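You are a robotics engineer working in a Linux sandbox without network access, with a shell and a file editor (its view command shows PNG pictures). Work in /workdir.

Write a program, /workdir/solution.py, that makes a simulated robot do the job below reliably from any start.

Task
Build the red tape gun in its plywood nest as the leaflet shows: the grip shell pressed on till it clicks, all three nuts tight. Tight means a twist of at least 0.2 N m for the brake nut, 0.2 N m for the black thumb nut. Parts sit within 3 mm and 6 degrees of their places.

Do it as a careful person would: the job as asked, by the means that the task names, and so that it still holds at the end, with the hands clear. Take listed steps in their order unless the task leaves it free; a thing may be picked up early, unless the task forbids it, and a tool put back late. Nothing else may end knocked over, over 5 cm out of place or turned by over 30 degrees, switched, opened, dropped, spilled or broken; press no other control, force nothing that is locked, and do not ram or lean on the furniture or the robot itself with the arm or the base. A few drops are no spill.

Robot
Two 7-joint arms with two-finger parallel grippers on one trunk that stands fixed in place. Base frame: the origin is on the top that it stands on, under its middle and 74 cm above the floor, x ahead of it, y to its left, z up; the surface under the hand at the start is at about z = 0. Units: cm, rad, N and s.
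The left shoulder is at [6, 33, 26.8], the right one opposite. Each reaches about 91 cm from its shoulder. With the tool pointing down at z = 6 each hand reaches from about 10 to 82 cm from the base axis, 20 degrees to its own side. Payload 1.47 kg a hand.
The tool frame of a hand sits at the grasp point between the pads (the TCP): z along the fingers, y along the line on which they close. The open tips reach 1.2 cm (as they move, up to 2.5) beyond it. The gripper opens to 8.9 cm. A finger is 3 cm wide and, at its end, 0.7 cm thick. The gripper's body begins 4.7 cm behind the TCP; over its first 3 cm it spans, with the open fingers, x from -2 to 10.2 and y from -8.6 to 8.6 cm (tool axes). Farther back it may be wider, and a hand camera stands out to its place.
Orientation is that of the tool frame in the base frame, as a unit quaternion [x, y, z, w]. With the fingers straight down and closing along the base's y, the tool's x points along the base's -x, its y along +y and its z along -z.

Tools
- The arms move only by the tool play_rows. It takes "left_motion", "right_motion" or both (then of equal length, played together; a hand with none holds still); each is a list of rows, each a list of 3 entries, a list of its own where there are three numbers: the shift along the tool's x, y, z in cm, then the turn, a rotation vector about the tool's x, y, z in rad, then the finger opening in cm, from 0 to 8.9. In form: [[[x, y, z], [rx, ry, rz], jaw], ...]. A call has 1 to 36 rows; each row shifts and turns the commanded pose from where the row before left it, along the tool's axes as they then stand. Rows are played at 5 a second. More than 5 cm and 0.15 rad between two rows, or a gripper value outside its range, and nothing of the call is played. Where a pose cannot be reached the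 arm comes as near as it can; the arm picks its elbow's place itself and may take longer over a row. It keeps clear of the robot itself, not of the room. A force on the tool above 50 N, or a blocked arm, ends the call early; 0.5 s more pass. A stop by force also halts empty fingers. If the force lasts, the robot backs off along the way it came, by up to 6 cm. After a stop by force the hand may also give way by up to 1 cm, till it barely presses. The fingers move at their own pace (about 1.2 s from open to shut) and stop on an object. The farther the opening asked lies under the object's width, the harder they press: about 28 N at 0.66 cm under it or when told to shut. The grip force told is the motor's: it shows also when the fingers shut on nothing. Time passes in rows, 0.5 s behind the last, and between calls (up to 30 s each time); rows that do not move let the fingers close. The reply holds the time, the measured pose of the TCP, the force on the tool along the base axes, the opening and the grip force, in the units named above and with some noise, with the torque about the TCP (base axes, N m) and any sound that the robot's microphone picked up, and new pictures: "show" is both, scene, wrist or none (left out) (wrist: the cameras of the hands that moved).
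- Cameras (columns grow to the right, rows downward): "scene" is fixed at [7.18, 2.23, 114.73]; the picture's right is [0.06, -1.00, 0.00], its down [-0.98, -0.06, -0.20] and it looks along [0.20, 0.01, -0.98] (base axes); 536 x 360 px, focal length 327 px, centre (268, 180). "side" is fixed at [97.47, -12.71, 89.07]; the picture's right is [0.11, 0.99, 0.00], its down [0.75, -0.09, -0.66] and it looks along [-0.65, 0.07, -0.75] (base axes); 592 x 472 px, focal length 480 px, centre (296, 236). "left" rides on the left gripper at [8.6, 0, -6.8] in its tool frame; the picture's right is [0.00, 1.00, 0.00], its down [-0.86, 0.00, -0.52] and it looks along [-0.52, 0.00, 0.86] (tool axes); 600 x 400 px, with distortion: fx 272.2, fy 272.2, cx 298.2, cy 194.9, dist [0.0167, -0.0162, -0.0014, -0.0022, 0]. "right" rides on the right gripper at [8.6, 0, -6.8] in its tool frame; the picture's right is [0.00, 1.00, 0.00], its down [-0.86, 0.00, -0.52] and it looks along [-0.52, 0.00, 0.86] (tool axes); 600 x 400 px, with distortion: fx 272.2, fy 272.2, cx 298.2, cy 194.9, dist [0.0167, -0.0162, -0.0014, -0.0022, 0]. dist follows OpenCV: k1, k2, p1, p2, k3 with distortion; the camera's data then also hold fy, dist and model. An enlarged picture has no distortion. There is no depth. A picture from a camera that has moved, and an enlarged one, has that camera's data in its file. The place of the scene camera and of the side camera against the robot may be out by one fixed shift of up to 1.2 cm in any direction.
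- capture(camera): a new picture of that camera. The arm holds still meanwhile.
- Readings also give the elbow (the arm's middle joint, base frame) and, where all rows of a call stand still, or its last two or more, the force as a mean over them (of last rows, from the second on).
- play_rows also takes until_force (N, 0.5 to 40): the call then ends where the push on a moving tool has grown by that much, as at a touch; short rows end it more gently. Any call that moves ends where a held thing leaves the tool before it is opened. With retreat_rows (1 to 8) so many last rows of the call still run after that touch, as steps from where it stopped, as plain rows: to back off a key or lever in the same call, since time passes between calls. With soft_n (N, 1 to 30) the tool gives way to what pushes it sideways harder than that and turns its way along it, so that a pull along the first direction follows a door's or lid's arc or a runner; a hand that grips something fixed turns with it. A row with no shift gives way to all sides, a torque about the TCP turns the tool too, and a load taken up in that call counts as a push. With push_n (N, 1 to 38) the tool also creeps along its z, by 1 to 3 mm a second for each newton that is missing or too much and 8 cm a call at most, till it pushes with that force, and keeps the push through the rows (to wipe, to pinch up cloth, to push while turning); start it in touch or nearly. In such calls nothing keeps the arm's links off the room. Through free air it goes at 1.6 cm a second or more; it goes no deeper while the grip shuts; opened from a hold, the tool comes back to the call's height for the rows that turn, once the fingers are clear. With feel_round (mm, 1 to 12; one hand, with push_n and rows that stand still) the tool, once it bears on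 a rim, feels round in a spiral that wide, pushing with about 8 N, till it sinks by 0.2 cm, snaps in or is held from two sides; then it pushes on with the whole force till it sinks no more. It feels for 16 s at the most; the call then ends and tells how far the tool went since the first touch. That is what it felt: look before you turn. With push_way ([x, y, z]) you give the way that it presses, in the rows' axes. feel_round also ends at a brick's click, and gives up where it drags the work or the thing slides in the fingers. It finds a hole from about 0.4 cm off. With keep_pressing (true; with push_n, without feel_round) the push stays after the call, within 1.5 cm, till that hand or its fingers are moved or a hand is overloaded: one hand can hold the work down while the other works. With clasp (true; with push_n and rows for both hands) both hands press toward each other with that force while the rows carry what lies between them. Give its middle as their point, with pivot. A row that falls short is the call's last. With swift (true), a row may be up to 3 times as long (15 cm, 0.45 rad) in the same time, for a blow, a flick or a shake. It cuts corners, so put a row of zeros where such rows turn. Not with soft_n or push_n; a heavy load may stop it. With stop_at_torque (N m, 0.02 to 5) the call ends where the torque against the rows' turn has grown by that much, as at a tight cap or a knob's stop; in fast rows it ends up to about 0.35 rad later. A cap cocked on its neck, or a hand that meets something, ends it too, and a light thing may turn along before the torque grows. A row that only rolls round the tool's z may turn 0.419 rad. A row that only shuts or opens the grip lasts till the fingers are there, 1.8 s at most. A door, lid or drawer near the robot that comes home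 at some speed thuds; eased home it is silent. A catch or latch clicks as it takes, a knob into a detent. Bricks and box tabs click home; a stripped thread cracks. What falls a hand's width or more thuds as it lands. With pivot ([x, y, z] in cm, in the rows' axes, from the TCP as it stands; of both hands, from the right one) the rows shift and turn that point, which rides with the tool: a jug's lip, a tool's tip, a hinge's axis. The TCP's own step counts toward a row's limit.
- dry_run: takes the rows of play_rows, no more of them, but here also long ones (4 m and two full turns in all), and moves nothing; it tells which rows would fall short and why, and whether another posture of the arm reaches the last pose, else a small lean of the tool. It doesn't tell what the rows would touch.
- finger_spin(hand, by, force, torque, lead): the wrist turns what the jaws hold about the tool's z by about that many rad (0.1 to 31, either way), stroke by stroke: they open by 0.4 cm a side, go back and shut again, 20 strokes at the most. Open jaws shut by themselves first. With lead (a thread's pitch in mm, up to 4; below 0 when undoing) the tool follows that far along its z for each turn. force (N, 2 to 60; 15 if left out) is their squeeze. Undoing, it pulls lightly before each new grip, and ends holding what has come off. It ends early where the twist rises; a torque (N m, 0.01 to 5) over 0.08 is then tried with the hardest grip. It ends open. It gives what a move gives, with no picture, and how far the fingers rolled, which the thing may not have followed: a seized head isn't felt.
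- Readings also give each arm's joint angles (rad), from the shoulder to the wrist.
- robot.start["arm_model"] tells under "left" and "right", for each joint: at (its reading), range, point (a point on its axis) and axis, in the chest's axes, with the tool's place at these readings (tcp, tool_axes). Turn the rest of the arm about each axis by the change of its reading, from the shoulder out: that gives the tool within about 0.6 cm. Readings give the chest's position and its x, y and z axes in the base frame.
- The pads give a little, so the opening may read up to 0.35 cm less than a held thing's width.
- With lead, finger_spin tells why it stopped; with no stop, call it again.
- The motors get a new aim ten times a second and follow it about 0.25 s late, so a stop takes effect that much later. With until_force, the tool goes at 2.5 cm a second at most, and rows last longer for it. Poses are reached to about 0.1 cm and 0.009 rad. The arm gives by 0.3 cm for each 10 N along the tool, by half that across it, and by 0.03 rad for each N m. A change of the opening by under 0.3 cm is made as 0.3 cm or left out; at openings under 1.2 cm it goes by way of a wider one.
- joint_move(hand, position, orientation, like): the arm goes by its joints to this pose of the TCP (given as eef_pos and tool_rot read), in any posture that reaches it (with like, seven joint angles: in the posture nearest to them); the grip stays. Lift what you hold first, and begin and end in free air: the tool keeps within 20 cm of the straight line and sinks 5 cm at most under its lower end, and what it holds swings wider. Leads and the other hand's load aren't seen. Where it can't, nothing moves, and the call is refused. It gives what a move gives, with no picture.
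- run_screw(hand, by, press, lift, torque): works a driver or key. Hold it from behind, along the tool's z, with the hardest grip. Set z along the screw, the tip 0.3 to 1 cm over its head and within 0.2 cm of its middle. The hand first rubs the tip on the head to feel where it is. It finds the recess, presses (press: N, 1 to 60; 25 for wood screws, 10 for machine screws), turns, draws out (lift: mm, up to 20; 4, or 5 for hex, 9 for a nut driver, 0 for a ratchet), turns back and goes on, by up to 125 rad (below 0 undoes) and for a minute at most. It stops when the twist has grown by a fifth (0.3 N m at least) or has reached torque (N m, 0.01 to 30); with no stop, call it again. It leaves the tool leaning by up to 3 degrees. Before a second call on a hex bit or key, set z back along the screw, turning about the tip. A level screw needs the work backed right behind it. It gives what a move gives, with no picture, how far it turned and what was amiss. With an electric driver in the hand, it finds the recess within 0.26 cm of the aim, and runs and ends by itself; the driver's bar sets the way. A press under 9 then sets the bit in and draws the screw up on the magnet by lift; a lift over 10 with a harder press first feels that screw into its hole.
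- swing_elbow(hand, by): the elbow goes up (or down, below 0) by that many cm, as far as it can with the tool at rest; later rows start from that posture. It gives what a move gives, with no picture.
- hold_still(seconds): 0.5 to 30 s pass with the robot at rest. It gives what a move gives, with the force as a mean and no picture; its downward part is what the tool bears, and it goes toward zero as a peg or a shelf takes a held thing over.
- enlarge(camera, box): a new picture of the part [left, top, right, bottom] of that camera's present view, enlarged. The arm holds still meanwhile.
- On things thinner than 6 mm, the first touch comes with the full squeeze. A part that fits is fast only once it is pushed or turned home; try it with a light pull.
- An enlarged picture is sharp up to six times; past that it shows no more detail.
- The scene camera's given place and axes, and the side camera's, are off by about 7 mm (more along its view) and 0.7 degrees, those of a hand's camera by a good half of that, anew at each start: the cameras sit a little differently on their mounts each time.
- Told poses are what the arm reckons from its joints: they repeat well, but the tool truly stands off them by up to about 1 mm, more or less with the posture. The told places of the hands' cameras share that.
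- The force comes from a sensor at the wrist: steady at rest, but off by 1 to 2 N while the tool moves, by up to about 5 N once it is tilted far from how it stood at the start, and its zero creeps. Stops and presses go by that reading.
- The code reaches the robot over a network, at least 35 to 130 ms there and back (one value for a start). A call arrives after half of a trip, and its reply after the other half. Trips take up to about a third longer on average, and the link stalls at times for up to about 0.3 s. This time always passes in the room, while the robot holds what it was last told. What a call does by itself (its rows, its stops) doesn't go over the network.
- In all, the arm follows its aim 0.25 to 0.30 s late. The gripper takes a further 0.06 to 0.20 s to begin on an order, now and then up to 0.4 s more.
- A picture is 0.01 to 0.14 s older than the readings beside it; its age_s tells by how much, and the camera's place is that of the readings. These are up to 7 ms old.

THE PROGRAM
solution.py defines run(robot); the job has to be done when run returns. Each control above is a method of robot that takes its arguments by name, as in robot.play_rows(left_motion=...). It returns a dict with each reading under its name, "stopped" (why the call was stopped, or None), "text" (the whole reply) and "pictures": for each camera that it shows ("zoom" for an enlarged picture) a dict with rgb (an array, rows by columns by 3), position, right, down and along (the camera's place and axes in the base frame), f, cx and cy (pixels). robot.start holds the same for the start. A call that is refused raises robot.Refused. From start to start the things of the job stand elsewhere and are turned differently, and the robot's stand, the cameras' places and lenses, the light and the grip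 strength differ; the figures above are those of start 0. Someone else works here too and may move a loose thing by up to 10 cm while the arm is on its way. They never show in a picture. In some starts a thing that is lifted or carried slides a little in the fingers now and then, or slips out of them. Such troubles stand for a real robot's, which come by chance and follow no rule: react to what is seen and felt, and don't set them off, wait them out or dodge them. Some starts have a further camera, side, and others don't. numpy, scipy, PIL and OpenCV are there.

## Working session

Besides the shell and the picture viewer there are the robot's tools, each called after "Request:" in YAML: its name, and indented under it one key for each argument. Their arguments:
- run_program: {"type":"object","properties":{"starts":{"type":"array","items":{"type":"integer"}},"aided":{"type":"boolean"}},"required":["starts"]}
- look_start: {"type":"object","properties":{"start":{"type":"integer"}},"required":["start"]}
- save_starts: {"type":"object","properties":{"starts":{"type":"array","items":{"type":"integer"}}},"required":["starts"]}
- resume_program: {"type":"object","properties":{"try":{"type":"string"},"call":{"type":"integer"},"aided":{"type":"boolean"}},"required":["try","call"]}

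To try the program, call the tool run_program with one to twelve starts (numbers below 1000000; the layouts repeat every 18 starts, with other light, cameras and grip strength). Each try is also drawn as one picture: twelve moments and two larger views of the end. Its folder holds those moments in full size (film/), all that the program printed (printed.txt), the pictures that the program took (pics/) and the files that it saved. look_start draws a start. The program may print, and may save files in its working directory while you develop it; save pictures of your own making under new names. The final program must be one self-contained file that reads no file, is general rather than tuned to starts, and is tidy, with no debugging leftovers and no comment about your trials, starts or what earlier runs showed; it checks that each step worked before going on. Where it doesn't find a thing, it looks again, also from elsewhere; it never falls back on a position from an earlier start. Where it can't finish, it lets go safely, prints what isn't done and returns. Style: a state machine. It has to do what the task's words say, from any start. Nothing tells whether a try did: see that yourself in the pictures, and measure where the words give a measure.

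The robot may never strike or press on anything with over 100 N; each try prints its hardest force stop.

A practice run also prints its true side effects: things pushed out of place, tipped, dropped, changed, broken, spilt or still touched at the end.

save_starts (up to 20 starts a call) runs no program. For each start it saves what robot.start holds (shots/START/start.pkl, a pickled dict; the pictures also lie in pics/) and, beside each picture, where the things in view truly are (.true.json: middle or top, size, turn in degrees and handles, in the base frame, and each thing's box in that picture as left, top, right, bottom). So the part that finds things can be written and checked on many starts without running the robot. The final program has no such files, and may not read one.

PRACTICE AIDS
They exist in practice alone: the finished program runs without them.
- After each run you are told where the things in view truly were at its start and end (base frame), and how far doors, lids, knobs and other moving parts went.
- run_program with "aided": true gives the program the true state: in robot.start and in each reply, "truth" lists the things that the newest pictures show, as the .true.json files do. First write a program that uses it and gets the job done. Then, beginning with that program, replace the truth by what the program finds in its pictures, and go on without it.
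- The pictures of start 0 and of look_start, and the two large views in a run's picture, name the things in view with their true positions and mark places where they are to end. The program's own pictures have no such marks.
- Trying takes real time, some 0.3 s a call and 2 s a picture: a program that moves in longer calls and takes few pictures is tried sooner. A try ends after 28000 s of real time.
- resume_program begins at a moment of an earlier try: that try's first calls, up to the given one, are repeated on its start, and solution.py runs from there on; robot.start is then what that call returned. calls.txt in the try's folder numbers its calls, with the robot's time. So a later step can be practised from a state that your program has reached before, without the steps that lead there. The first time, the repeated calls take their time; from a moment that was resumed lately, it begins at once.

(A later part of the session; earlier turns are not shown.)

```bash
cd /workdir && cat dev/src/30_view.py dev/src/35_fit.py dev/src/37_search.py
```

```text
# ---------------------------------------------------------------- pictures and edge fitting

REDNESS = np.array([1.0, -1.5, 0.5])
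DIRECTIONS = 8


def in_sight(points, eye, things):
    """Which points are not behind one of the things, as seen from eye."""
    seen = np.ones(len(points), bool)
    rays = unit(points - eye)
    for thing in things:
        near = seen & (np.linalg.norm(np.cross(rays, thing.centre - eye), axis=1) < thing.kind.radius)
        if near.any():
            back = inverse(thing.where)
            seen[near] = ~thing.kind.shape.hides(place(back, points[near]), place(back, eye))
    return seen


class View:
    """An undistorted picture, the pose of its camera, and the hand and things that may stand in its way."""

    def __init__(self, picture, camera, hand, things):
        self.camera, self.hand, self.things = camera, hand, things
        self.focal = picture["f"]
        self.centre = np.array([picture["cx"], picture["cy"]]) - 0.5
        self.rgb = cv2.GaussianBlur(picture["rgb"].astype(np.float32), (0, 0), 0.9)
        sharp = self.rgb - 0.6 * cv2.GaussianBlur(self.rgb, (0, 0), 2.5)
        self.slopes = (cv2.Sobel(sharp, -1, 1, 0, scale=0.125), cv2.Sobel(sharp, -1, 0, 1, scale=0.125))
        self.noise = max(0.2, float(np.median(np.linalg.norm(self.slopes[0][::3, ::3], axis=2))))
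        self.responses = {}

    def tints(self):
        """Per pixel: the hue, the saturation and the brightness against the grey table."""
        logs = np.log(self.rgb + 8.0)
        chroma = np.stack([logs[..., 0] - logs[..., 2], 2 * logs[..., 1] - logs[..., 0] - logs[..., 2]], -1)
        chroma *= np.float32([1.0, 0.577])
        grey = np.linalg.norm(chroma, axis=2) < 0.25
        if grey.any():
            chroma -= np.median(chroma[grey], axis=0)
        light = logs.mean(2)
        hue = (np.arctan2(chroma[..., 1], chroma[..., 0]) + 1.5) % FULL_TURN - 1.5
        return hue, np.linalg.norm(chroma, axis=2), light - np.median(light)

    def edge_field(self):
        """Per pixel: an edge's strength (0 to 1), and that times the cosine and sine of twice its direction."""
        uu, uv, vv = ((a * b).sum(2) for a, b in itertools.combinations_with_replacement(self.slopes, 2))
        return np.array([uu + vv, uu - vv, 2 * uv]) / (uu + vv + (3 * self.noise) ** 2)

    def unexplained(self, floor):
        """Per pixel: 0 where a known thing shows, else 1; of things no higher than floor, only the rims count."""
        mask = np.ones(self.rgb.shape[:2], np.float32)
        for thing in (self.hand, *self.things):
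            for hull in thing.kind.shape.hulls:
                points = place(thing.where, hull)
                outline = cv2.convexHull(np.clip(self.project(points), -5000, 5000).astype(np.int32))
                cv2.polylines(mask, [outline], True, 0.0, 7)
                if points[:, 2].max() > floor:
                    cv2.fillConvexPoly(mask, outline, 0.0)
        return mask

    def edge_response(self, pixels, normals, tolerance):
        """How much more than round about there is an edge of these normals within tolerance (px) of the pixels."""
        size = max(1, round(tolerance))
        if size not in self.responses:
            _, cosine, sine = self.edge_field
            disc = cv2.getStructuringElement(cv2.MORPH_ELLIPSE, (2 * size - 1, 2 * size - 1))
            layers = []
            for angle in np.arange(DIRECTIONS) * FULL_TURN / DIRECTIONS:
                layer = cv2.dilate(np.maximum(0, cosine * math.cos(angle) + sine * math.sin(angle)) ** 2, disc)
                layer -= cv2.blur(layer, (6 * size + 9, 6 * size + 9))
                layers.append(np.pad(np.round(100 * layer).astype(np.int8), 1))
            self.responses[size] = np.array(layers)
        layers = self.responses[size]
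        direction = np.round(np.arctan2(normals[:, 1], normals[:, 0]) * DIRECTIONS / math.pi).astype(int) % DIRECTIONS
        index = np.clip(pixels + 1.5, 0, np.array(layers.shape[:0:-1]) - 1).astype(int)
        return layers[direction, index[..., 1], index[..., 0]] * np.float32(0.01)

    def project(self, points):
        local = place(inverse(self.camera), points)
        return self.centre + self.focal * local[..., :2] / np.maximum(local[..., 2:], 0.5)

    def pixels_per_cm(self, point):
        return self.focal / max(1.0, float(place(inverse(self.camera), point)[2]))

    def contains(self, pixels, border=3):
        height, width = self.rgb.shape[:2]
        return ((pixels >= border) & (pixels < [width - border, height - border])).all(-1)

    def sees(self, points, skip=None):
        """Which points are in the picture and not behind anything other than the shape skip."""
        seen = self.contains(self.project(points))
        blockers = [thing for thing in (self.hand, *self.things) if thing.kind.shape is not skip]
        seen[seen] = in_sight(points[seen], self.camera[:3, 3], blockers)
        return seen

    def visible_edges(self, shape, where, blocked=True):
        """The shape's edge points that show (own frame), their pixels, picture normals and red marks."""
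        eye = place(inverse(where), self.camera[:3, 3])
        points, tangents, red = shape.edges(eye)
        keep = ~shape.hides(points, eye)
        if blocked:
            keep &= self.sees(place(where, points), skip=shape)
        points, tangents = points[keep], tangents[keep]
        pixels = self.project(place(where, points))
        along = unit(self.project(place(where, points + 0.01 * tangents)) - pixels)
        return points, pixels, along[:, ::-1] * [1, -1], red[keep]

    def sample(self, image, pixels):
        pixels = pixels.astype(np.float32)
        return cv2.remap(image, pixels[..., 0], pixels[..., 1], cv2.INTER_LINEAR,
                         borderMode=cv2.BORDER_REPLICATE)

    def edges_across(self, pixels, normals, red, reach, count=4):
        """The strongest picture edges along each normal: their offsets (px) and strengths (0 to 1)."""
        steps = np.arange(-math.ceil(reach) - 1, math.ceil(reach) + 2)
        line = pixels[:, None] + steps[:, None] * normals[:, None]
        aside = 1.5 * (normals[:, ::-1] * [1, -1])[:, None]
        du, dv = (sum(self.sample(slope, line + k * aside) for k in (-1, 0, 1)) / 3 for slope in self.slopes)
        nu, nv = normals[:, 0, None, None], normals[:, 1, None, None]
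        rise = du * nu + dv * nv
        across = np.linalg.norm(rise, axis=2)
        level = across - np.linalg.norm(du * nv - dv * nu, axis=2)
        across[red] = level[red] = rise[red] @ REDNESS
        before, here, after = across[:, :-2], across[:, 1:-1], across[:, 2:]
        level = np.where((here >= before) & (here > after), level[:, 1:-1], 0.0)
        level = np.where(level > np.maximum(self.noise, 0.12 * level.max(1, keepdims=True)), level, 0.0)
        offsets = steps[1:-1] + 0.5 * (before - after) / np.minimum(before - 2 * here + after, -1e-6)
        best = np.argsort(-level, axis=1)[:, :count]
        level = np.take_along_axis(level, best, 1)
        offsets = np.where(level > 0, np.take_along_axis(offsets, best, 1), 1e3)
        return offsets, level ** 2 / (level ** 2 + (3 * self.noise) ** 2)


class Match:
    """A shape's edges paired with the picture edges near them in one view."""

    def __init__(self, view, shape, where, reach):
        self.view = view
        self.points, self.pixels, self.normals, red = view.visible_edges(shape, where)
        self.scale = view.pixels_per_cm(place(where, shape.corners.mean(0)))
        if len(self.points):
            self.offsets, self.strengths = view.edges_across(self.pixels, self.normals, red,
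                                                             max(3.0, reach * self.scale))

    def moved(self, where):
        """How far (px) each edge point has gone along its normal with the shape at where."""
        return ((self.view.project(place(where, self.points)) - self.pixels) * self.normals).sum(1)

    def errors(self, moved, blur):
        """The offset of the likeliest picture edge of each point, and how far it is trusted."""
        misses = self.offsets - moved[:, None]
        trust = self.strengths / (1 + (misses / max(1.0, blur * self.scale)) ** 2) ** 2
        best = trust.argmax(1)[:, None]
        return np.take_along_axis(misses, best, 1)[:, 0], np.take_along_axis(trust, best, 1)[:, 0]


def adjust(views, shape, locate, spread, blurs, first=0.0):
    """Fit parameters (expected to be zero within spread) to a shape's edges in the views.

    locate(values, index) sets the camera of view index, if that is unknown too, and gives the shape's pose.
    The blurs (cm) tell from round to round how far off an edge may be. The second result is the share of
    the shape's edges that the pictures bear out.
    """
    spread = np.asarray(spread, float)
    values, nudges = first + np.zeros(len(spread)), 1e-5 * np.eye(len(spread))
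    trusts = []
    for blur in blurs:
        matches = [Match(view, shape, locate(values, index), 3 * blur) for index, view in enumerate(views)]
        seen = [(index, match) for index, match in enumerate(matches) if len(match.points)]
        slopes = {index: np.array([match.moved(locate(values + nudge, index)) for nudge in nudges]).T / 1e-5
                  for index, match in seen}
        step = np.zeros(len(spread))
        for _ in range(4):
            normal, pull, trusts = np.diag(spread ** -2), -values / spread ** 2, []
            for index, match in seen:
                moved = slopes[index] @ step
                miss, trust = match.errors(moved, blur)
                weight = trust / max(1.5, blur * match.scale) ** 2
                normal += slopes[index].T @ (weight[:, None] * slopes[index])
                pull += slopes[index].T @ (weight * (miss + moved))
                trusts.extend(trust)
            step = np.linalg.solve(normal, pull)
        values += step
    return values, float(np.sum(trusts)) / (len(trusts) + 15)


def fit(kind, where, views, spread, blurs=(0.2, 0.1, 0.05, 0.03), axes=None):
    """A thing's pose fitted to the views, and its score. It may shift along and turn about the given axes."""
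    pivot = pose(None if axes is None else axes[:3, :3], place(where, kind.middle))
    within = inverse(pivot) @ where
    values, score = adjust(views, kind.shape, lambda values, _: pivot @ twist(values) @ within, spread, blurs)
    return pivot @ twist(values) @ within, score


# ---------------------------------------------------------------- searching the views for a kind of thing

SEED_CELL = 0.4
STANDING = (0.3, 0.3, 0.03, 0.003, 0.003, 0.1)
LOOSE = (0.4, 0.4, 0.4, 0.15, 0.15, 0.15)


def seeds_for(kind, views, area, count):
    """The spots of the area (its two corners) where the views best show an unknown thing of the kind's colour.

    A thing has edges in several directions, unlike a shadow's border or the rim of the table.
    """
    xs, ys = (np.arange(low, high, SEED_CELL) for low, high in zip(*area))
    grid = np.stack(np.broadcast_arrays(xs[:, None], ys[None, :], kind.perch + kind.middle[2] + 0.3), -1)
    total, weight = np.zeros(grid.shape[:2]), np.full(grid.shape[:2], 0.3)
    spread = max(0.6, 0.45 * kind.radius) / SEED_CELL
    for view in views:
        pixels = view.project(grid)
        inside = view.contains(pixels)
        if inside.any():
            free = view.unexplained(0.0 if kind is BOARD else NEST_TOP)
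            layers = np.dstack([np.ones_like(free), kind.colour.likeness(view), *view.edge_field]) * free[..., None]
            layers = view.sample(cv2.blur(layers, (5, 5)), pixels) * inside[..., None]
            seen, colour, edges, cosine, sine = cv2.GaussianBlur(layers, (0, 0), spread).transpose(2, 0, 1)
            total += np.sqrt(colour * np.maximum(0.0, edges - np.hypot(cosine, sine) - 0.03 * seen))
            weight += seen
    level, seeds = total / weight, []
    while len(seeds) < count and level.max() > 0.02:
        seeds.append(grid.reshape(-1, 3)[level.argmax()] * [1, 1, 0])
        level[np.linalg.norm((grid - seeds[-1])[..., :2], axis=2) < max(2.2, kind.radius)] = 0.0
    return seeds


def best_pose(kind, rest, views, seed, reach, cell, yaws=None):
    """The best of the poses on a grid round seed, as (score, pose); rest is the pose at the origin."""
    steps = np.arange(-reach, reach + cell / 2, cell)
    offsets = np.array([(x, y, 0.0) for x in steps for y in steps])
    if yaws is None:
        period = kind.period if lean(rest) < 0.01 else FULL_TURN
        yaws = np.linspace(0, period, max(1, math.ceil(period * kind.radius / (1.5 * cell))), endpoint=False)
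    best = (-1.0, None)
    for yaw in yaws:
        where = shift(*seed) @ turn(z=yaw) @ rest
        total, weight = np.zeros(len(offsets)), 30
        for view in views:
            points, _, normals, _ = view.visible_edges(kind.shape, where)
            pick = np.linspace(0, len(points) - 1, min(len(points), 90)).astype(int)
            if len(pick) > 10:
                tolerance = 0.7 * cell * view.pixels_per_cm(seed)
                pixels = view.project(place(where, points[pick]) + offsets[:, None])
                total += view.edge_response(pixels, normals[pick], tolerance).sum(1)
                weight += len(pick)
        if total.max() / weight > best[0]:
            best = (total.max() / weight, shift(*offsets[total.argmax()]) @ where)
    return best


def has_its_colour(kind, where, views):
    """Whether as much of a thing's outline is filled with its kind's colour as should be."""
    points = place(where, kind.shape.inside)
    shares = [view.sample(kind.colour.likeness(view), view.project(points[view.sees(points, kind.shape)])[None])
              for view in views if view.sees(points, kind.shape).any()]
    return bool(shares) and kind.colour.share[0] <= np.mean(np.hstack(shares)) <= kind.colour.share[1]


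def find_at(kind, views, seed, rests):
    """The best fit of a kind near seed in one of the rests, as (score, pose)."""
    near = [view for view in views if view.contains(view.project(seed + UP), 10)]
    cell = 0.05 * kind.radius + 0.11
    trials = [best_pose(kind, rest, near, seed, 1.0 + 0.6 * kind.radius, cell) for rest in rests]
    best = (0.0, None)
    for score, where in sorted(trials, key=lambda trial: -trial[0])[:3]:
        if score > 0.1:
            spread = STANDING if lean(where) < 0.01 else LOOSE
            where, score = fit(kind, where, near, spread, (cell, 0.6 * cell, 0.09, 0.07))
            if score > best[0] and has_its_colour(kind, where, near):
                best = (score, where)
    return best


def fit_leaning(kind, where, views):
    """The best fit, as (score, pose), of a thing that may lean on something in a pose not far from where."""
    best = (0.0, where)
    for _ in range(3):
        thing, trials = Thing(kind, best[1]), []
        for axis in (np.zeros(2), *ring((0, 0), 0.25, 6)):
            tipped = shift(*thing.centre[:2]) @ kind.resting(turn(*axis) @ thing.where, thing.corners[:, 2].min())
            trials.append(fit(kind, tipped, views, LOOSE, (0.4, 0.25, 0.15, 0.09, 0.07))[::-1])
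        better = max(trials, key=lambda trial: trial[0])
        if better[0] < best[0] + 0.02:
            break
        best = better
    return best


def calibrate(views, frame, mount):
    """The camera's true mount and the frame's pose that fit views from several sides, and the fit's score."""
    targets = []
    for view in views:
        _, where = best_pose(FRAME, turn(z=heading(frame)), [view], frame[:3, 3], 2.5, 0.3, (-0.03, 0.0, 0.03))
        where, _ = fit(FRAME, frame if where is None else where, [view], [1, 1, 1, 0.02, 0.02, 0.03],
                       (0.4, 0.25, 0.15, 0.08))
        targets.append(view.project(place(where, FRAME.shape.corners)))
    spread = np.array([1.0, 1.0, 0.03, 0.002, 0.002, 0.05, 0.6, 0.6, 0.6, 0.012, 0.012, 0.012])

    def locate(values, index):
        views[index].camera = views[index].hand.where @ mount @ twist(values[6:])
        return frame @ twist(values[:6])

    def misses(values):
        corners = [place(locate(values, index), FRAME.shape.corners) for index in range(len(views))]
        pixels = [view.project(points) - target for view, points, target in zip(views, corners, targets)]
        return np.r_[np.ravel(pixels) / 10, values / spread]

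    first = least_squares(misses, np.zeros(12), loss="soft_l1", x_scale=spread).x
    values, score = adjust(views, FRAME.shape, locate, spread, (0.15, 0.08, 0.05, 0.03), first)
    return mount @ twist(values[6:]), frame @ twist(values[:6]), score
```

```bash
cd /workdir && cat dev/src/40_arm.py dev/src/50_bench.py
```

```text
# ---------------------------------------------------------------- the arms

OPEN = 8.9
CAMERA_MOUNT = shift(8.66, 0.0, -6.77) @ turn(y=-0.5436) @ turn(z=math.pi / 2)
ROWS_PER_CALL = 36
WIND_OFFSET = 0.25
SHOULDER_HEIGHT, WRIST_SPAN = 26.8, 24.5


class Trouble(Exception):
    """Something did not go as planned; the text says what."""


def fingertip(opening):
    """How far the tips reach beyond the TCP."""
    return float(np.interp(opening, (0.0, 2.6, 3.6, 5.0, 7.0, OPEN), (2.5, 2.52, 2.46, 2.31, 1.89, 1.23)))


@functools.lru_cache(maxsize=None)
def gripper(opening, with_camera=True):
    """The gripper at this opening, in the tool's axes."""
    tip, half, shape = fingertip(opening), opening / 2, Shape()
    finger = ((1.5, 0.0, 0.7, 4.0, 0.0), (0.9, 0.7, 1.25, 4.0, 0.85), (1.5, 0.1, 1.5, 5.2, 3.8),
              (1.1, 0.5, 4.15, 10.0, 5.2))
    for side, (wide, inner, outer, back, front) in itertools.product((-1, 1), finger):
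        outline = rectangle(-wide, wide, *sorted((side * (half + inner), side * (half + outer))))
        shape.block(outline, tip - back, tip - front)
    shape.block(rectangle(-2.4, 2.4, -5.0, 5.0), -8.0, -4.4)
    if with_camera:
        shape.block(rectangle(2.0, 11.5, -2.3, 2.3), -12.0, -5.6).block(rectangle(-5.6, 4.0, -5.0, 5.0), -17.0, -7.8)
    return Kind("gripper", shape)


def pointing_down(position, toward):
    """The tool pose with the fingers straight down and the camera on the side of the heading toward."""
    return shift(*position) @ turn(z=toward) @ turn(x=math.pi)


def backed_off(tool, by):
    """The tool's pose drawn up as steeply as the pads can slide off what lies between them."""
    return shift(*(by * unit(UP - tool[2, 1] * tool[:3, 1]))) @ tool


class Arm:
    """One arm with its gripper and its camera."""

    def __init__(self, robot, hand):
        self.robot, self.hand = robot, hand
        self.side = 1 if hand == "left" else -1
        self.shoulder = np.array([6.0, 33.0 * self.side])
        self.lens = robot.start["pictures"][hand]
        self.mount = CAMERA_MOUNT
        self.calibrated = False
        self.jaw = OPEN
        self.load, self.hold = None, None
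        self.heard, self.way_back = "", []
        self.read(robot.start)

    def read(self, reply):
        rotation = Rotation.from_quat(reply[f"{self.hand}_tool_rot"]).as_matrix()
        self.tool = self.aim = pose(rotation, reply[f"{self.hand}_eef_pos"])
        self.heard += str(reply.get("heard", ""))
        self.width = reply[f"{self.hand}_gripper_width"]
        self.force = np.array(reply[f"{self.hand}_force"])
        self.wrist_joint = reply[f"{self.hand}_joint angles"][6]
        self.elbow_height = reply[f"{self.hand}_elbow"][2]
        if self.load:
            self.load.where = self.tool @ self.hold
        return reply

    def polar(self, tool):
        """A pose as radius and bearing from the shoulder, height, and the angle of the last joint."""
        x, y = tool[:2, 3] - self.shoulder
        bearing = math.atan2(y, x)
        wind = wrap(self.side * (heading(tool) - bearing) + WIND_OFFSET)
        return np.array([math.hypot(x, y), bearing, tool[2, 3], wind])

    def discomfort(self, tool):
        """How far (cm) a pose has the wrist nearer to the shoulder, or farther from it, than suits the arm."""
        span = np.linalg.norm(place(tool, (0.0, 0.0, -WRIST_SPAN)) - (*self.shoulder, SHOULDER_HEIGHT))
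        return max(0.0, 24.0 - span, span - 64.0)

    def arc(self, target, height, inside=None):
        """Waypoints up to height, round the shoulder (by way of the radius inside) and down to target."""
        start, end = self.polar(self.tool), self.polar(target)
        start[3] = self.wrist_joint + wrap(start[3] - self.wrist_joint)
        start[2], end[2] = max(start[2], height), max(end[2], height)
        tilts = [turn(z=-heading(tool)) @ pose(tool[:3, :3]) for tool in (self.tool, target)]
        count = math.ceil(max(1.0, abs(end[1] - start[1]) / 0.3, abs(end[3] - start[3]) / 0.8, 5 * bool(inside)))
        waypoints = []
        for share in np.linspace(0, 1, count + 1):
            radius, bearing, z, wind = start + share * (end - start)
            if inside and 0 < share < 1:
                radius = inside
            position = self.shoulder + radius * np.array([math.cos(bearing), math.sin(bearing)])
            yaw = bearing + self.side * (wind - WIND_OFFSET)
            waypoints.append(shift(*position, z) @ turn(z=yaw) @ blend(*tilts, share))
        return waypoints + [target]

    def rows(self, poses):
        return [[place(inverse(a), b[:3, 3]).tolist(), rotation_between(a, b).tolist(), self.jaw]
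                for a, b in zip([self.aim] + poses, poses)]

    def reaches(self, waypoints):
        try:
            reply = self.robot.dry_run(**{f"{self.hand}_motion": self.rows(waypoints)})
        except self.robot.Refused:
            return False
        return not any("fall short" in key for key in reply)

    def play(self, poses, **options):
        """One row to each pose; gives why the call ended early, if it did.

        Rows are relative to the arm's aim, which is not told. It is kept here, and drawn toward the measured
        pose while nothing pushes the hand off it.
        """
        rows = {f"{self.hand}_motion": self.rows(poses)}
        stopped = self.read(self.robot.play_rows(**rows, show="none", **options))["stopped"]
        if not stopped and np.linalg.norm(self.force) > 3.0:
            self.aim = poses[-1]
        elif not stopped and distance(self.tool, poses[-1]) < 0.2:
            self.aim = blend(poses[-1], self.tool, 0.3)
        return stopped

    def follow(self, waypoints, step=4.0, **options):
        """Move through the waypoints by at most step a row; gives why the move ended early, if it did."""
        poses = in_steps([self.aim] + waypoints, step, 0.14)
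        poses += poses[-1:]
        for first in range(0, len(poses), ROWS_PER_CALL):
            stopped = self.play(poses[first:first + ROWS_PER_CALL], **options)
            if stopped:
                return stopped
        return None

    def move(self, waypoints, step=4.0):
        """Follow waypoints on which nothing is expected to be in the way."""
        stopped = self.follow(waypoints, step)
        if stopped:
            raise Trouble(f"the {self.hand} arm was stopped on its way: {stopped}")

    def feel_for_hole(self, width):
        """Press the held part down lightly and feel round, width (mm) wide, till it sinks."""
        self.play([self.aim] * 2, push_n=5.0, feel_round=width, push_way=(-self.tool[2, :3]).tolist())
        self.aim = self.tool

    def rise(self, height):
        self.move([backed_off(self.tool, height)], step=1.5)

    def raise_elbow(self):
        if self.elbow_height < 54.0:
            self.read(self.robot.swing_elbow(hand=self.hand, by=56.0 - self.elbow_height))

    def set_jaw(self, opening):
        self.jaw = float(np.clip(opening, 0.0, OPEN))
        self.play([self.aim] * 2)

    def picture(self, points):
        """An enlarged picture that takes in the points."""
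        local = place(inverse(self.tool @ self.mount), points)
        pixels = [self.lens["cx"], self.lens["cy"]] + self.lens["f"] * local[:, :2] / np.maximum(local[:, 2:], 1.0)
        size = np.array(self.lens["rgb"].shape[1::-1], float)
        low, high = np.clip(pixels.min(0), 0, size), np.clip(pixels.max(0), 0, size)
        half = size / 2 * np.clip(((high - low) / size).max(), 1 / 6, 0.999)
        middle = np.clip((low + high) / 2, half, size - half)
        box = np.r_[middle - half, middle + half]
        return self.robot.enlarge(camera=self.hand, box=box.tolist())["pictures"]["zoom"]


# ---------------------------------------------------------------- the bench: known things, and moves among them

CRUISE_HEIGHT, HIGH_HEIGHT, CARRY_CLEARANCE = 18.0, 36.0, SPINDLE_TOP + 1.5
FOREARM_RADIUS = 5.5


def robot_stand():
    """The camera pole and the feet of the arms."""
    pole = Kind("pole", Shape(1.0).block(ring((0, 0), 5.3), 0.0, 6.0).block(ring((0, 0), 2.3, 8), 6.0, 60.0))
    foot = Kind("arm foot", Shape(1.0).block(ring((0, 0), 6.4), 0.0, 30.0))
    return [Thing(pole, pose()), Thing(foot, shift(6.0, 33.0)), Thing(foot, shift(6.0, -33.0))]


class Bench:
    def __init__(self, robot):
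        self.arms = [Arm(robot, hand) for hand in ("left", "right")]
        self.stand = robot_stand()
        self.things, self.zones = list(self.stand), []
        self.working = None

    @property
    def obstacles(self):
        return self.things + self.zones

    def clearance(self, mover, skip=()):
        """No more than the least gap between a thing and the others."""
        least, back = math.inf, inverse(mover.where)
        for thing in self.obstacles:
            apart = np.linalg.norm(thing.centre - mover.centre) - thing.kind.radius - mover.kind.radius
            if thing not in skip and apart < 2.0:
                relative, own, other = back @ thing.where, mover.kind.shape, thing.kind.shape
                least = min(least, own.gap(place(relative, other.skin)).min(),
                            other.gap(place(inverse(relative), own.corners)).min())
        return least

    def room(self, arm, tool, opening, skip=()):
        """The least gap between the things and the hand or the forearm, with the tool at this pose."""
        inward = unit(np.r_[arm.shoulder - tool[:2, 3], 0.0])
        wrist = place(tool, (0.0, 0.0, -WRIST_SPAN))
        joints = np.array([place(tool, (0.0, 0.0, -19.0))] + [wrist + span * inward for span in (0, 7, 14)])
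        forearm = min((thing.kind.shape.gap(place(inverse(thing.where), joints)).min()
                       for thing in self.obstacles if thing not in self.stand), default=math.inf)
        hand = Thing(gripper(round(opening, 1)), tool)
        return min(forearm - FOREARM_RADIUS, hand.corners[:, 2].min(), self.clearance(hand, (arm.load, *skip)))

    def is_free(self, arm, waypoints):
        for tool in in_steps(waypoints, 3.0, 0.3):
            if self.room(arm, tool, arm.jaw) < 1.0:
                return False
            if arm.load and self.clearance(Thing(arm.load.kind, tool @ arm.hold), (arm.load,)) < 0.8:
                return False
        return True

    def route(self, arm, target, then=()):
        """Waypoints to target that keep clear of everything and from where the poses then are in reach."""
        ways = [(CRUISE_HEIGHT, None), (CRUISE_HEIGHT, 30.0), (CRUISE_HEIGHT, 42.0), (HIGH_HEIGHT, None)]
        if arm.load:
            ways.insert(0, (CARRY_CLEARANCE + arm.tool[2, 3] - arm.load.corners[:, 2].min(), None))
        for height, inside in ways:
            waypoints = arm.arc(target, height, inside)
            if self.is_free(arm, waypoints[:-1]) and arm.reaches(waypoints + list(then)):
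                return waypoints
        return None

    def travel(self, arm, target, then=()):
        """Go to target if there is a way, and from there to the poses then."""
        self.call_on(arm)
        waypoints = self.route(arm, target, then)
        if waypoints is None:
            return False
        arm.way_back = waypoints[-2::-1]
        arm.move(waypoints, step=3.0 if arm.load else 4.5)
        return True

    def park(self, arm):
        """Take an arm high up and out to its own side."""
        for attempt, (radius, bearing) in enumerate(2 * ((44.0, 1.2), (44.0, 0.9), (36.0, 0.6))):
            if attempt == 3 and arm.way_back:
                arm.follow([shift(z=max(0.0, CRUISE_HEIGHT - tool[2, 3])) @ tool for tool in arm.way_back])
            bearing *= arm.side
            position = arm.shoulder + radius * np.array([math.cos(bearing), math.sin(bearing)])
            waypoints = self.route(arm, pointing_down((*position, HIGH_HEIGHT), bearing - 1.6 * arm.side))
            if waypoints and not arm.follow(waypoints, step=4.5):
                arm.way_back = []
                return arm.raise_elbow()
        raise Trouble(f"the {arm.hand} arm found no way to its rest")

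    def call_on(self, arm):
        """Make room for an arm to work."""
        if self.working is not arm:
            self.park(next(other for other in self.arms if other is not arm))
            self.working = arm

    def by_nearness(self, *points):
        """The arms, the one first that has the points in easier reach."""
        def effort(arm):
            radii = [np.linalg.norm(point[:2] - arm.shoulder) for point in points]
            return max(max(radius - 45.0, 2 * (30.0 - radius)) for radius in radii) - 6.0 * (arm is self.working)
        return sorted(self.arms, key=effort)

    def view(self, arm, points):
        """A view of the points from where the arm is."""
        hand = Thing(gripper(round(arm.width, 1), with_camera=False), arm.tool)
        return View(arm.picture(points), arm.tool @ arm.mount, hand, self.things)

    def look(self, arm, points, height, toward, best_slant=0.38):
        """A view of the points from about the heading toward, with the TCP height above them, or None."""
        middle, options = points.mean(0), []
        marks = np.vstack([points, middle]) + 2.5 * UP
        others = [thing for thing in self.things if thing.kind.radius > 12.0 and thing.kind is not FRAME]
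        for slant, aside in itertools.product((0.38, 0.52, 0.66), np.arange(-6, 6) * FULL_TURN / 12):
            way = np.array([math.cos(toward + aside), math.sin(toward + aside), 0.0])
            offset = (height - arm.mount[2, 3]) * math.tan(slant) - arm.mount[0, 3]
            tool = pointing_down(middle + height * UP + offset * way, toward + aside)
            radius, _, _, wind = arm.polar(tool)
            hidden = 1.0 - in_sight(marks, place(tool, arm.mount[:3, 3]), others).mean()
            is_crowded = np.linalg.norm(tool[:2, 3] - arm.shoulder * [1, -1]) < 19.0
            if 14.0 < radius < 76.0 and abs(wind) < 2.9 and not is_crowded:
                stretch = max(0.0, 24.0 - radius, radius - 66.0) / 5
                options.append((abs(aside) + 3 * abs(slant - best_slant) + 3 * hidden + stretch, tool))
        options = (tool for _, tool in sorted(options, key=lambda option: option[0])
                   if self.room(arm, tool, arm.jaw) > 1.5)
        for tool in itertools.islice(options, 5):
            if self.travel(arm, tool):
                return self.view(arm, points)
        return None

    def look_with_either(self, points, height, toward, best_slant=0.38):
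        for arm in self.by_nearness(points.mean(0)):
            view = self.look(arm, points, height, toward, best_slant)
            if view:
                return [view]
        return []

    def free_spots(self, arms, area, radius, near):
        """Spots on the table with room for a thing of this radius, the handiest for all these arms first."""
        xs, ys = (np.arange(low, high, 3.0) for low, high in zip(*area))
        spots = np.array([(x, y, 0.5) for x in xs for y in ys])
        gaps = np.min([thing.kind.shape.gap(place(inverse(thing.where), spots)) for thing in self.obstacles], axis=0)
        costs = np.max([np.abs(np.linalg.norm(spots[:, :2] - arm.shoulder, axis=1) - 42.0) for arm in arms], axis=0)
        costs += 0.3 * np.linalg.norm(spots - near, axis=1) - 2.0 * np.minimum(gaps, radius + 7.0)
        return [spots[index] * [1, 1, 0] for index in np.argsort(costs) if gaps[index] > radius + 2.0]
```

```bash
cd /workdir && cat dev/src/55_grasp.py dev/src/60_finder.py
```

```text
# ---------------------------------------------------------------- where the hand takes a part, and where it lets go

SLOPES = ((0.0,), (0.3, -0.3), (0.8, -0.8), (0.6, -0.6), (1.0, -1.0))
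STEEPEST = 1.02
RELEASE_PLAY = 0.7
MOST_DROP, MOST_DROP_ON_TABLE = 2.4, 0.5
STANDS, RIGHTS_ITSELF, LIES_ON_SIDE, LIES_ANYHOW = range(4)
HAND_ATTITUDES = np.array([(turn(x=roll) @ turn(y=pitch) @ UPSIDE_DOWN)[:3, :3] for roll in np.linspace(-0.8, 0.8, 17)
                           for pitch in np.linspace(-1.01, 1.01, 35)])


@dataclass
class Pick:
    """A grip, tilted about the pads' line and set aside along their width; hold is the part's pose in the tool."""
    grip: Grip
    tilt: float
    aside: float
    tool: np.ndarray
    hold: np.ndarray

    @property
    def opening(self):
        return min(OPEN, self.grip.width + self.grip.play)

    @property
    def overlap(self):
        """How long a stretch of the part both pads bear on."""
        line = np.outer(np.arange(*self.grip.bearing, 0.02), UP)
        points = place(self.hold @ self.grip.axes, [line, line + (self.grip.stagger, 0.0, 0.0)])
        behind_tips = fingertip(self.grip.width) - points[..., 2]
        return 0.02 * ((np.abs(points[..., 0]) < 1.4) & (behind_tips > 0.0) & (behind_tips < 3.6)).sum(1).min()


@dataclass
class Landing:
    """A part's pose at rest, and how far above it the fingers have to let go."""
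    where: np.ndarray
    drop: float


def grasp_of(grip, tilt=0.0, aside=0.0):
    """The tool's pose in the part's axes."""
    return grip.axes @ turn(y=tilt) @ shift(aside, 0.0, grip.depth - fingertip(grip.width))


def is_likely_in_reach(arm, tool):
    return math.pi - lean(tool) <= STEEPEST and abs(arm.polar(tool)[3]) < 2.85 and arm.discomfort(tool) < 7.0


def least_lift(bench, arm, tool, opening, margin, most, skip=()):
    """How far the hand has to stay above this pose to keep the margin there and on its way up, or None."""
    lift = 0.0
    while lift <= most:
        short = margin - bench.room(arm, backed_off(tool, lift), opening, skip)
        if short <= 0.0:
            above = (bench.room(arm, backed_off(tool, lift + rise), opening, skip) for rise in (1.0, 2.5, 5.0, 9.0))
            return lift if all(room >= margin for room in above) else None
        lift += max(0.04, short)
    return None


def strain(bench, arm, tool, opening, skip=()):
    """What speaks against a pose of the hand: a wound-up wrist, a hard reach, and things close by."""
    tight = 0.6 - min(0.6, bench.room(arm, backed_off(tool, 0.6), opening, skip))
    return 0.15 * abs(arm.polar(tool)[3]) ** 2 + 0.5 * arm.discomfort(tool) + 6.0 * tight


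def plan_pick(bench, arm, part, where, grip, tilt, aside, margin=0.12):
    """The pick of a part at where that is as deep as the things round it allow; None if that is too shallow."""
    tool = where @ grasp_of(grip, tilt, aside)
    pick = Pick(grip, tilt, aside, tool, inverse(tool) @ where)
    if not is_likely_in_reach(arm, tool):
        return None
    most = part.corners[:, 2].max() - Thing(gripper(round(grip.width, 1)), tool).corners[:, 2].min()
    for opening, skip in ((pick.opening, ()), (grip.width, (part,))):
        lift = least_lift(bench, arm, pick.tool, opening, margin, most, skip)
        if lift is None:
            return None
        pick.tool, most = backed_off(pick.tool, lift), most - lift
    pick.hold = inverse(pick.tool) @ where
    return pick if pick.overlap >= min(0.7, 0.5 * np.ptp(grip.bearing)) else None


def picks(bench, arm, part, slopes):
    """The ways in which the arm might take a part with the fingers at one of these slopes, the best first."""
    kind, options = part.kind, []
    flipped = part.where @ shift(*kind.middle) @ turn(x=math.pi) @ shift(*-kind.middle)
    poses = [where for where in (part.where, flipped) if lean(where) < 2.2] if kind.two_way else [part.where]
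    for where, grip in itertools.product(poses, kind.grips):
        ups = (where @ grip.axes)[2, :3]
        if abs(ups[1]) > 0.55:
            continue
        for slope, share in itertools.product(slopes, (0.0, 0.5, -0.5, 1.0, -1.0) if grip.slack else (0.0,)):
            pick = plan_pick(bench, arm, part, where, grip, math.atan2(-ups[0], -ups[2]) + slope, share * grip.slack)
            if pick:
                cost = strain(bench, arm, pick.tool, pick.opening, (part,)) + 0.3 * grip.width + 3 * abs(ups[1])
                cost += 1.5 * abs(pick.aside) + 0.3 * np.linalg.norm((grip.axes[:3, 3] - kind.middle)[:2])
                options.append((cost - 2.0 * min(1.5, pick.overlap), pick))
    return [pick for _, pick in sorted(options, key=lambda option: option[0])]


def landings(bench, arm, part, grip, hold, rests, most_drop):
    """The rests in which the arm might leave a part that it holds in this way, the best first."""
    opening, options = min(OPEN, grip.width + RELEASE_PLAY), []
    for where in rests:
        tool = where @ inverse(hold)
        if is_likely_in_reach(arm, tool):
            drop = least_lift(bench, arm, tool, opening, 0.17, most_drop, (part,))
            if drop is not None:
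                cost = drop + strain(bench, arm, backed_off(tool, drop), opening, (part,))
                options.append((cost, Landing(where, drop)))
    return [landing for _, landing in sorted(options, key=lambda option: option[0])]


def turned_alike(kind, where):
    """The poses that look like this one."""
    period = kind.period if kind.period > 1.0 else FULL_TURN / 24
    return [where @ turn(z=angle) for angle in np.arange(0.0, FULL_TURN - 0.01, period)]


def table_rest(kind, grip, hold):
    """The best way to leave a part that is held in this way on the table: its grade, and the pose at the origin."""
    attitudes = np.array([np.eye(3), *(HAND_ATTITUDES @ hold[:3, :3])])
    ups = attitudes[:, 2]
    leans = np.arccos(np.clip(ups[:, 2], -1.0, 1.0))
    further = unit(ups * [1, 1, 0]) * np.sin(leans + 0.4)[:, None] + np.outer(np.cos(leans + 0.4), UP)
    heights, further_heights = (((kind.middle - kind.shape.corners) @ way.T).max(0) for way in (ups, further))
    hand = Thing(gripper(round(min(OPEN, grip.width + RELEASE_PLAY), 1)), inverse(hold))
    drops = np.maximum(0.0, 0.2 - heights - ((hand.corners - kind.middle) @ ups.T).min(0))
    grades = np.select([leans < 0.01, (leans < 1.25) & (further_heights > heights), np.abs(leans - math.pi / 2) < 0.3],
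                       [STANDS, RIGHTS_ITSELF, LIES_ON_SIDE], LIES_ANYHOW)
    is_awkward = (drops > MOST_DROP_ON_TABLE) | (-ups @ hold[2, :3] < math.cos(STEEPEST))
    best = np.argmin(100 * is_awkward + 20 * grades + heights + drops)
    return grades[best], kind.resting(attitudes[best])


# ---------------------------------------------------------------- finding things on the bench

IN_POCKET = (0.1, 0.1, 0.02, 0.002, 0.002, 0.008)
SURE, LIKELY, CONFIRMED = 0.55, 0.22, 0.78
SEARCH_ORDER = (PLATE, ROLL, HUB, WIPER, PAD, BRAKE_NUT, WASHER, THUMB_NUT, THUMB_NUT, SHELL, SLEEVE, SLEEVE,
                ROLLER, GUIDE, SPRING)


def patch(centre, half_x, half_y):
    return at_height(rectangle(-half_x, half_x, -half_y, half_y) + centre[:2], 0.0)


class Finder:
    def __init__(self, bench):
        self.bench = bench
        self.frame = self.nest = self.board = None
        self.loose, self.rounds = [], 0

    @property
    def area(self):
        """Two corners of the part of the table that belongs to this job."""
        middle = self.frame.centre[1]
        return (-6.0, middle - SIDEWAYS), (70.0, middle + SIDEWAYS)

    def add(self, kind, where):
        self.bench.things.append(Thing(kind, where))
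        return self.bench.things[-1]

    def find_frame(self, attempt):
        for middle, toward in ((10.0, math.pi), (-25.0, math.pi), (45.0, math.pi), (10.0, 0.0)):
            views = self.bench.look_with_either(patch(np.array([32.0, middle]), 18.0, 42.0), 42.0,
                                                toward + 0.6 * attempt)
            trials = []
            for seed in seeds_for(FRAME, views, ((0.0, -80.0), (70.0, 80.0)), 5):
                _, where = best_pose(FRAME, shift(-5.5, -1.5), views, seed, 4.0, 0.5)
                trials.append(fit(FRAME, where, views, (1, 1, 0.02, 0.002, 0.002, 0.05), (0.5, 0.3, 0.2, 0.12)))
            where, score = max(trials, key=lambda trial: trial[1], default=(None, 0.0))
            if score > 0.38:
                self.frame, self.nest = self.add(FRAME, where), self.add(NEST, where)
                self.bench.zones.append(Thing(NEXT_BENCH, shift(*self.frame.centre[:2])))
                return
        raise Trouble("the red frame was not found")

    def follow_frame(self, views):
        """Keep up with the frame as it slides in its pocket."""
        last = self.frame.where
        where, score = fit(FRAME, shift(*last[:2, 3]) @ turn(z=heading(last)), views, IN_POCKET, (0.12, 0.07, 0.04))
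        if score > 0.2:
            self.frame.where = where

    def calibrate(self, arm, attempt):
        """Learn from the frame how the camera really sits on the hand."""
        stations = ((math.pi, 24.0, 0.38), (math.pi / 2, 26.0, 0.66), (0.0, 17.0, 0.38), (-math.pi / 2, 26.0, 0.66),
                    (math.pi, 13.0, 0.52))
        looks = (self.bench.look(arm, self.frame.corners, height, toward + 0.6 * attempt, slant)
                 for toward, height, slant in stations)
        views = list(filter(None, looks))
        if len(views) < 3:
            raise Trouble(f"the {arm.hand} camera got too few views of the frame")
        mount, where, score = calibrate(views, self.frame.where, arm.mount)
        if score < 0.4:
            raise Trouble(f"the {arm.hand} camera's views of the frame do not agree")
        arm.mount, arm.calibrated = mount, True
        self.frame.where = self.nest.where = shift(*where[:2, 3]) @ turn(z=heading(where))

    def survey(self):
        """Views of the whole area, each spot from two sides; every further round takes other sides."""
        cells = []
        for across, (ahead, toward) in itertools.product((-32.0, 0.0, 32.0), ((8, 0.0), (32, math.pi), (56, math.pi))):
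            centre = np.array([ahead, self.frame.centre[1] + across])
            outward = math.copysign(1.0, across + 1.0)
            second = {8: -outward, 32: 0.0, 56: 2.0 * outward}[ahead]
            arm = self.bench.by_nearness(np.maximum(centre, (20.0, -math.inf)))[0]
            cells += [(arm is not self.bench.working, arm, centre, side + 1.3 * self.rounds)
                      for side in (toward, second)]
        self.rounds += 1
        views = []
        for _, first, centre, toward in sorted(cells, key=lambda cell: cell[0]):
            arms = sorted(self.bench.arms, key=lambda arm: arm is not first)
            tries = (self.bench.look(arm, patch(centre, 13.0, 17.0), 32.0, toward) for arm in arms)
            views += itertools.islice(filter(None, tries), 1)
        return views

    def find_fixtures(self, views):
        """The leaflet and the peg board, which the arms have to keep clear of."""
        trials, rest = [], LEAFLET.resting(ON_SIDE)
        for across in (-12.0, 0.0, 12.0):
            seed = place(self.frame.where, (30.0, 6.8 + across, 0.0))
            yaws = heading(self.frame.where) + np.arange(-0.3, 0.31, 0.04)
            _, where = best_pose(LEAFLET, rest, views, seed, 8.0, 0.7, yaws)
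            trials.append(fit(LEAFLET, where, views, (1, 1, 0.05, 0.01, 0.01, 0.05), (0.8, 0.5, 0.3, 0.2, 0.1)))
        leaflet, leaflet_score = max(trials, key=lambda trial: trial[1])
        if leaflet_score < 0.4:
            raise Trouble("the leaflet was not found")
        leaflet = self.add(LEAFLET, leaflet)
        trials = []
        for seed in seeds_for(BOARD, views, self.area, 4):
            near = [view for view in views if view.contains(view.project(seed), -50)]
            _, where = best_pose(BOARD, BOARD.resting(), near, seed, 5.0, 0.7)
            trials += [fit(BOARD, where @ turn(z=angle), near, STANDING, (0.6, 0.4, 0.2, 0.1, 0.07))
                       for angle in (0.0, math.pi)]
        board, board_score = max(trials, key=lambda trial: trial[1], default=(None, 0.0))
        if board_score < 0.4:
            self.bench.things.remove(leaflet)
            raise Trouble("the peg board was not found")
        self.board = self.add(BOARD, board)

    def rests_at(self, kind, seed, attitudes):
        """The ways in which a kind can rest near seed: on the table, on a board or on what it is supplied on."""
        floors = {0.0, kind.perch}
        for thing, top in ((self.board, BOARD_TOP), (self.nest, NEST_TOP)):
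            gap = thing.kind.shape.gap(place(inverse(thing.where), [seed + 0.5 * UP]))[0]
            if gap < 2.0:
                floors.add(top)
        return [kind.resting(attitude, floor) for floor in sorted(floors) for attitude in attitudes]

    def is_vacant(self, kind, where):
        """Whether a thing's middle would be outside all known things; a peg may stand in its hole."""
        middle = place(where, [kind.middle])
        return all(thing.kind.shape.gap(place(inverse(thing.where), middle))[0] > -0.25 * (thing is self.board)
                   for thing in self.bench.things)

    def match(self, kind, views, seed, attitudes):
        score, where = find_at(kind, views, seed, self.rests_at(kind, seed, attitudes))
        return (score, where) if score > 0.0 and self.is_vacant(kind, where) else (0.0, None)

    def confirm(self, kind, middle):
        """The score and the pose of a thing near middle, after a close look from several sides."""
        points, views = middle + np.vstack([np.eye(3), -np.eye(3)]) * (kind.radius + 1.5), []
        for toward in (math.pi, 1.0, -1.0):
            views += self.bench.look_with_either(points, 15.0, toward, 0.52)
        return self.identify(kind, middle, views)

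    def identify(self, kind, middle, views):
        """The best fit of a kind in any attitude; an upright one is preferred if it is nearly as good."""
        trials = [self.match(kind, views, middle * [1, 1, 0], [attitude]) for attitude in (UPRIGHT, *kind.attitudes)]
        trials = sorted((trial for trial in trials if trial[0] > 0.0), key=lambda trial: -trial[0])
        for score, where in [fit_leaning(kind, where, views) for _, where in trials[:3]]:
            if lean(where) > 0.05 and self.is_vacant(kind, where) and has_its_colour(kind, where, views):
                trials.append((score, where))
        return max(trials, key=lambda trial: trial[0] * (1.0 if lean(trial[1]) < 0.05 else 0.92), default=(0.0, None))

    def candidates(self, kind, views, area):
        """Scores and poses of what might be a thing of the kind: upright, lying, and then anything that shows."""
        pedestals = itertools.product((-8.3, 8.3), (-5.9, 5.9)) if kind in (PAD, WASHER) else ()
        seeds = seeds_for(kind, views, area, 10)
        upright = [place(self.board.where, (x, y, 0.0)) for x, y in pedestals] + seeds
        for attitudes, spots in (((UPRIGHT,), upright), (kind.attitudes, seeds[:4])):
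            trials = []
            for spot in spots:
                trials.append(self.match(kind, views, spot, attitudes))
                if trials[-1][0] > SURE:
                    yield trials.pop()
            yield from sorted((trial for trial in trials if trial[0] > LIKELY), key=lambda trial: -trial[0])[:3]
        yield from ((0.0, shift(*seed) @ kind.resting()) for seed in seeds[:2])

    def search(self, kind, views, area, is_disturbed=False):
        """The pose of one more part of a kind, or None; what is doubtful or has been disturbed gets a close look."""
        checked = []
        for score, where in self.candidates(kind, views, area):
            middle = place(where, kind.middle)
            if score > SURE and lean(where) < 0.05 and not is_disturbed:
                return where
            if all(np.linalg.norm((middle - other)[:2]) > 1.5 for other in checked):
                checked.append(middle)
                score, where = self.confirm(kind, middle)
                if score > CONFIRMED * kind.clarity:
                    return where
        return None

    def missing(self):
        """The kinds of the parts that have not been found yet."""
        known = [thing.kind for thing in self.bench.things]
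        return [kind for index, kind in enumerate(SEARCH_ORDER)
                if SEARCH_ORDER[:index].count(kind) >= known.count(kind)]

    def add_part(self, kind, where):
        self.loose.append(self.add(kind, where))
        if kind is PLATE and where[2, 3] > 0.5:
            self.add(PLATE_REST, shift(z=-PLATE.perch) @ where)
        return self.loose[-1]

    def take_stock(self):
        """Survey the area for the fixtures and for all parts that are still missing."""
        views = self.survey()
        if not self.board:
            self.find_fixtures(views)
        for kind in self.missing():
            where = self.search(kind, views, self.area)
            if where is not None:
                self.add_part(kind, where)

    def find_again(self, part):
        """Find a part that is not where it was: round about there, or else anywhere; false if it does not show."""
        self.bench.things.remove(part)
        try:
            views = []
            for toward in (math.pi, 1.0, -1.0):
                views += self.bench.look_with_either(patch(part.centre, 14.0, 14.0), 26.0, toward)
            where = self.search(part.kind, views, (part.centre[:2] - 15.0, part.centre[:2] + 15.0), True)
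            if where is None:
                where = self.search(part.kind, self.survey(), self.area, True)
        finally:
            self.bench.things.append(part)
        if where is not None:
            part.where = where
        return where is not None
```

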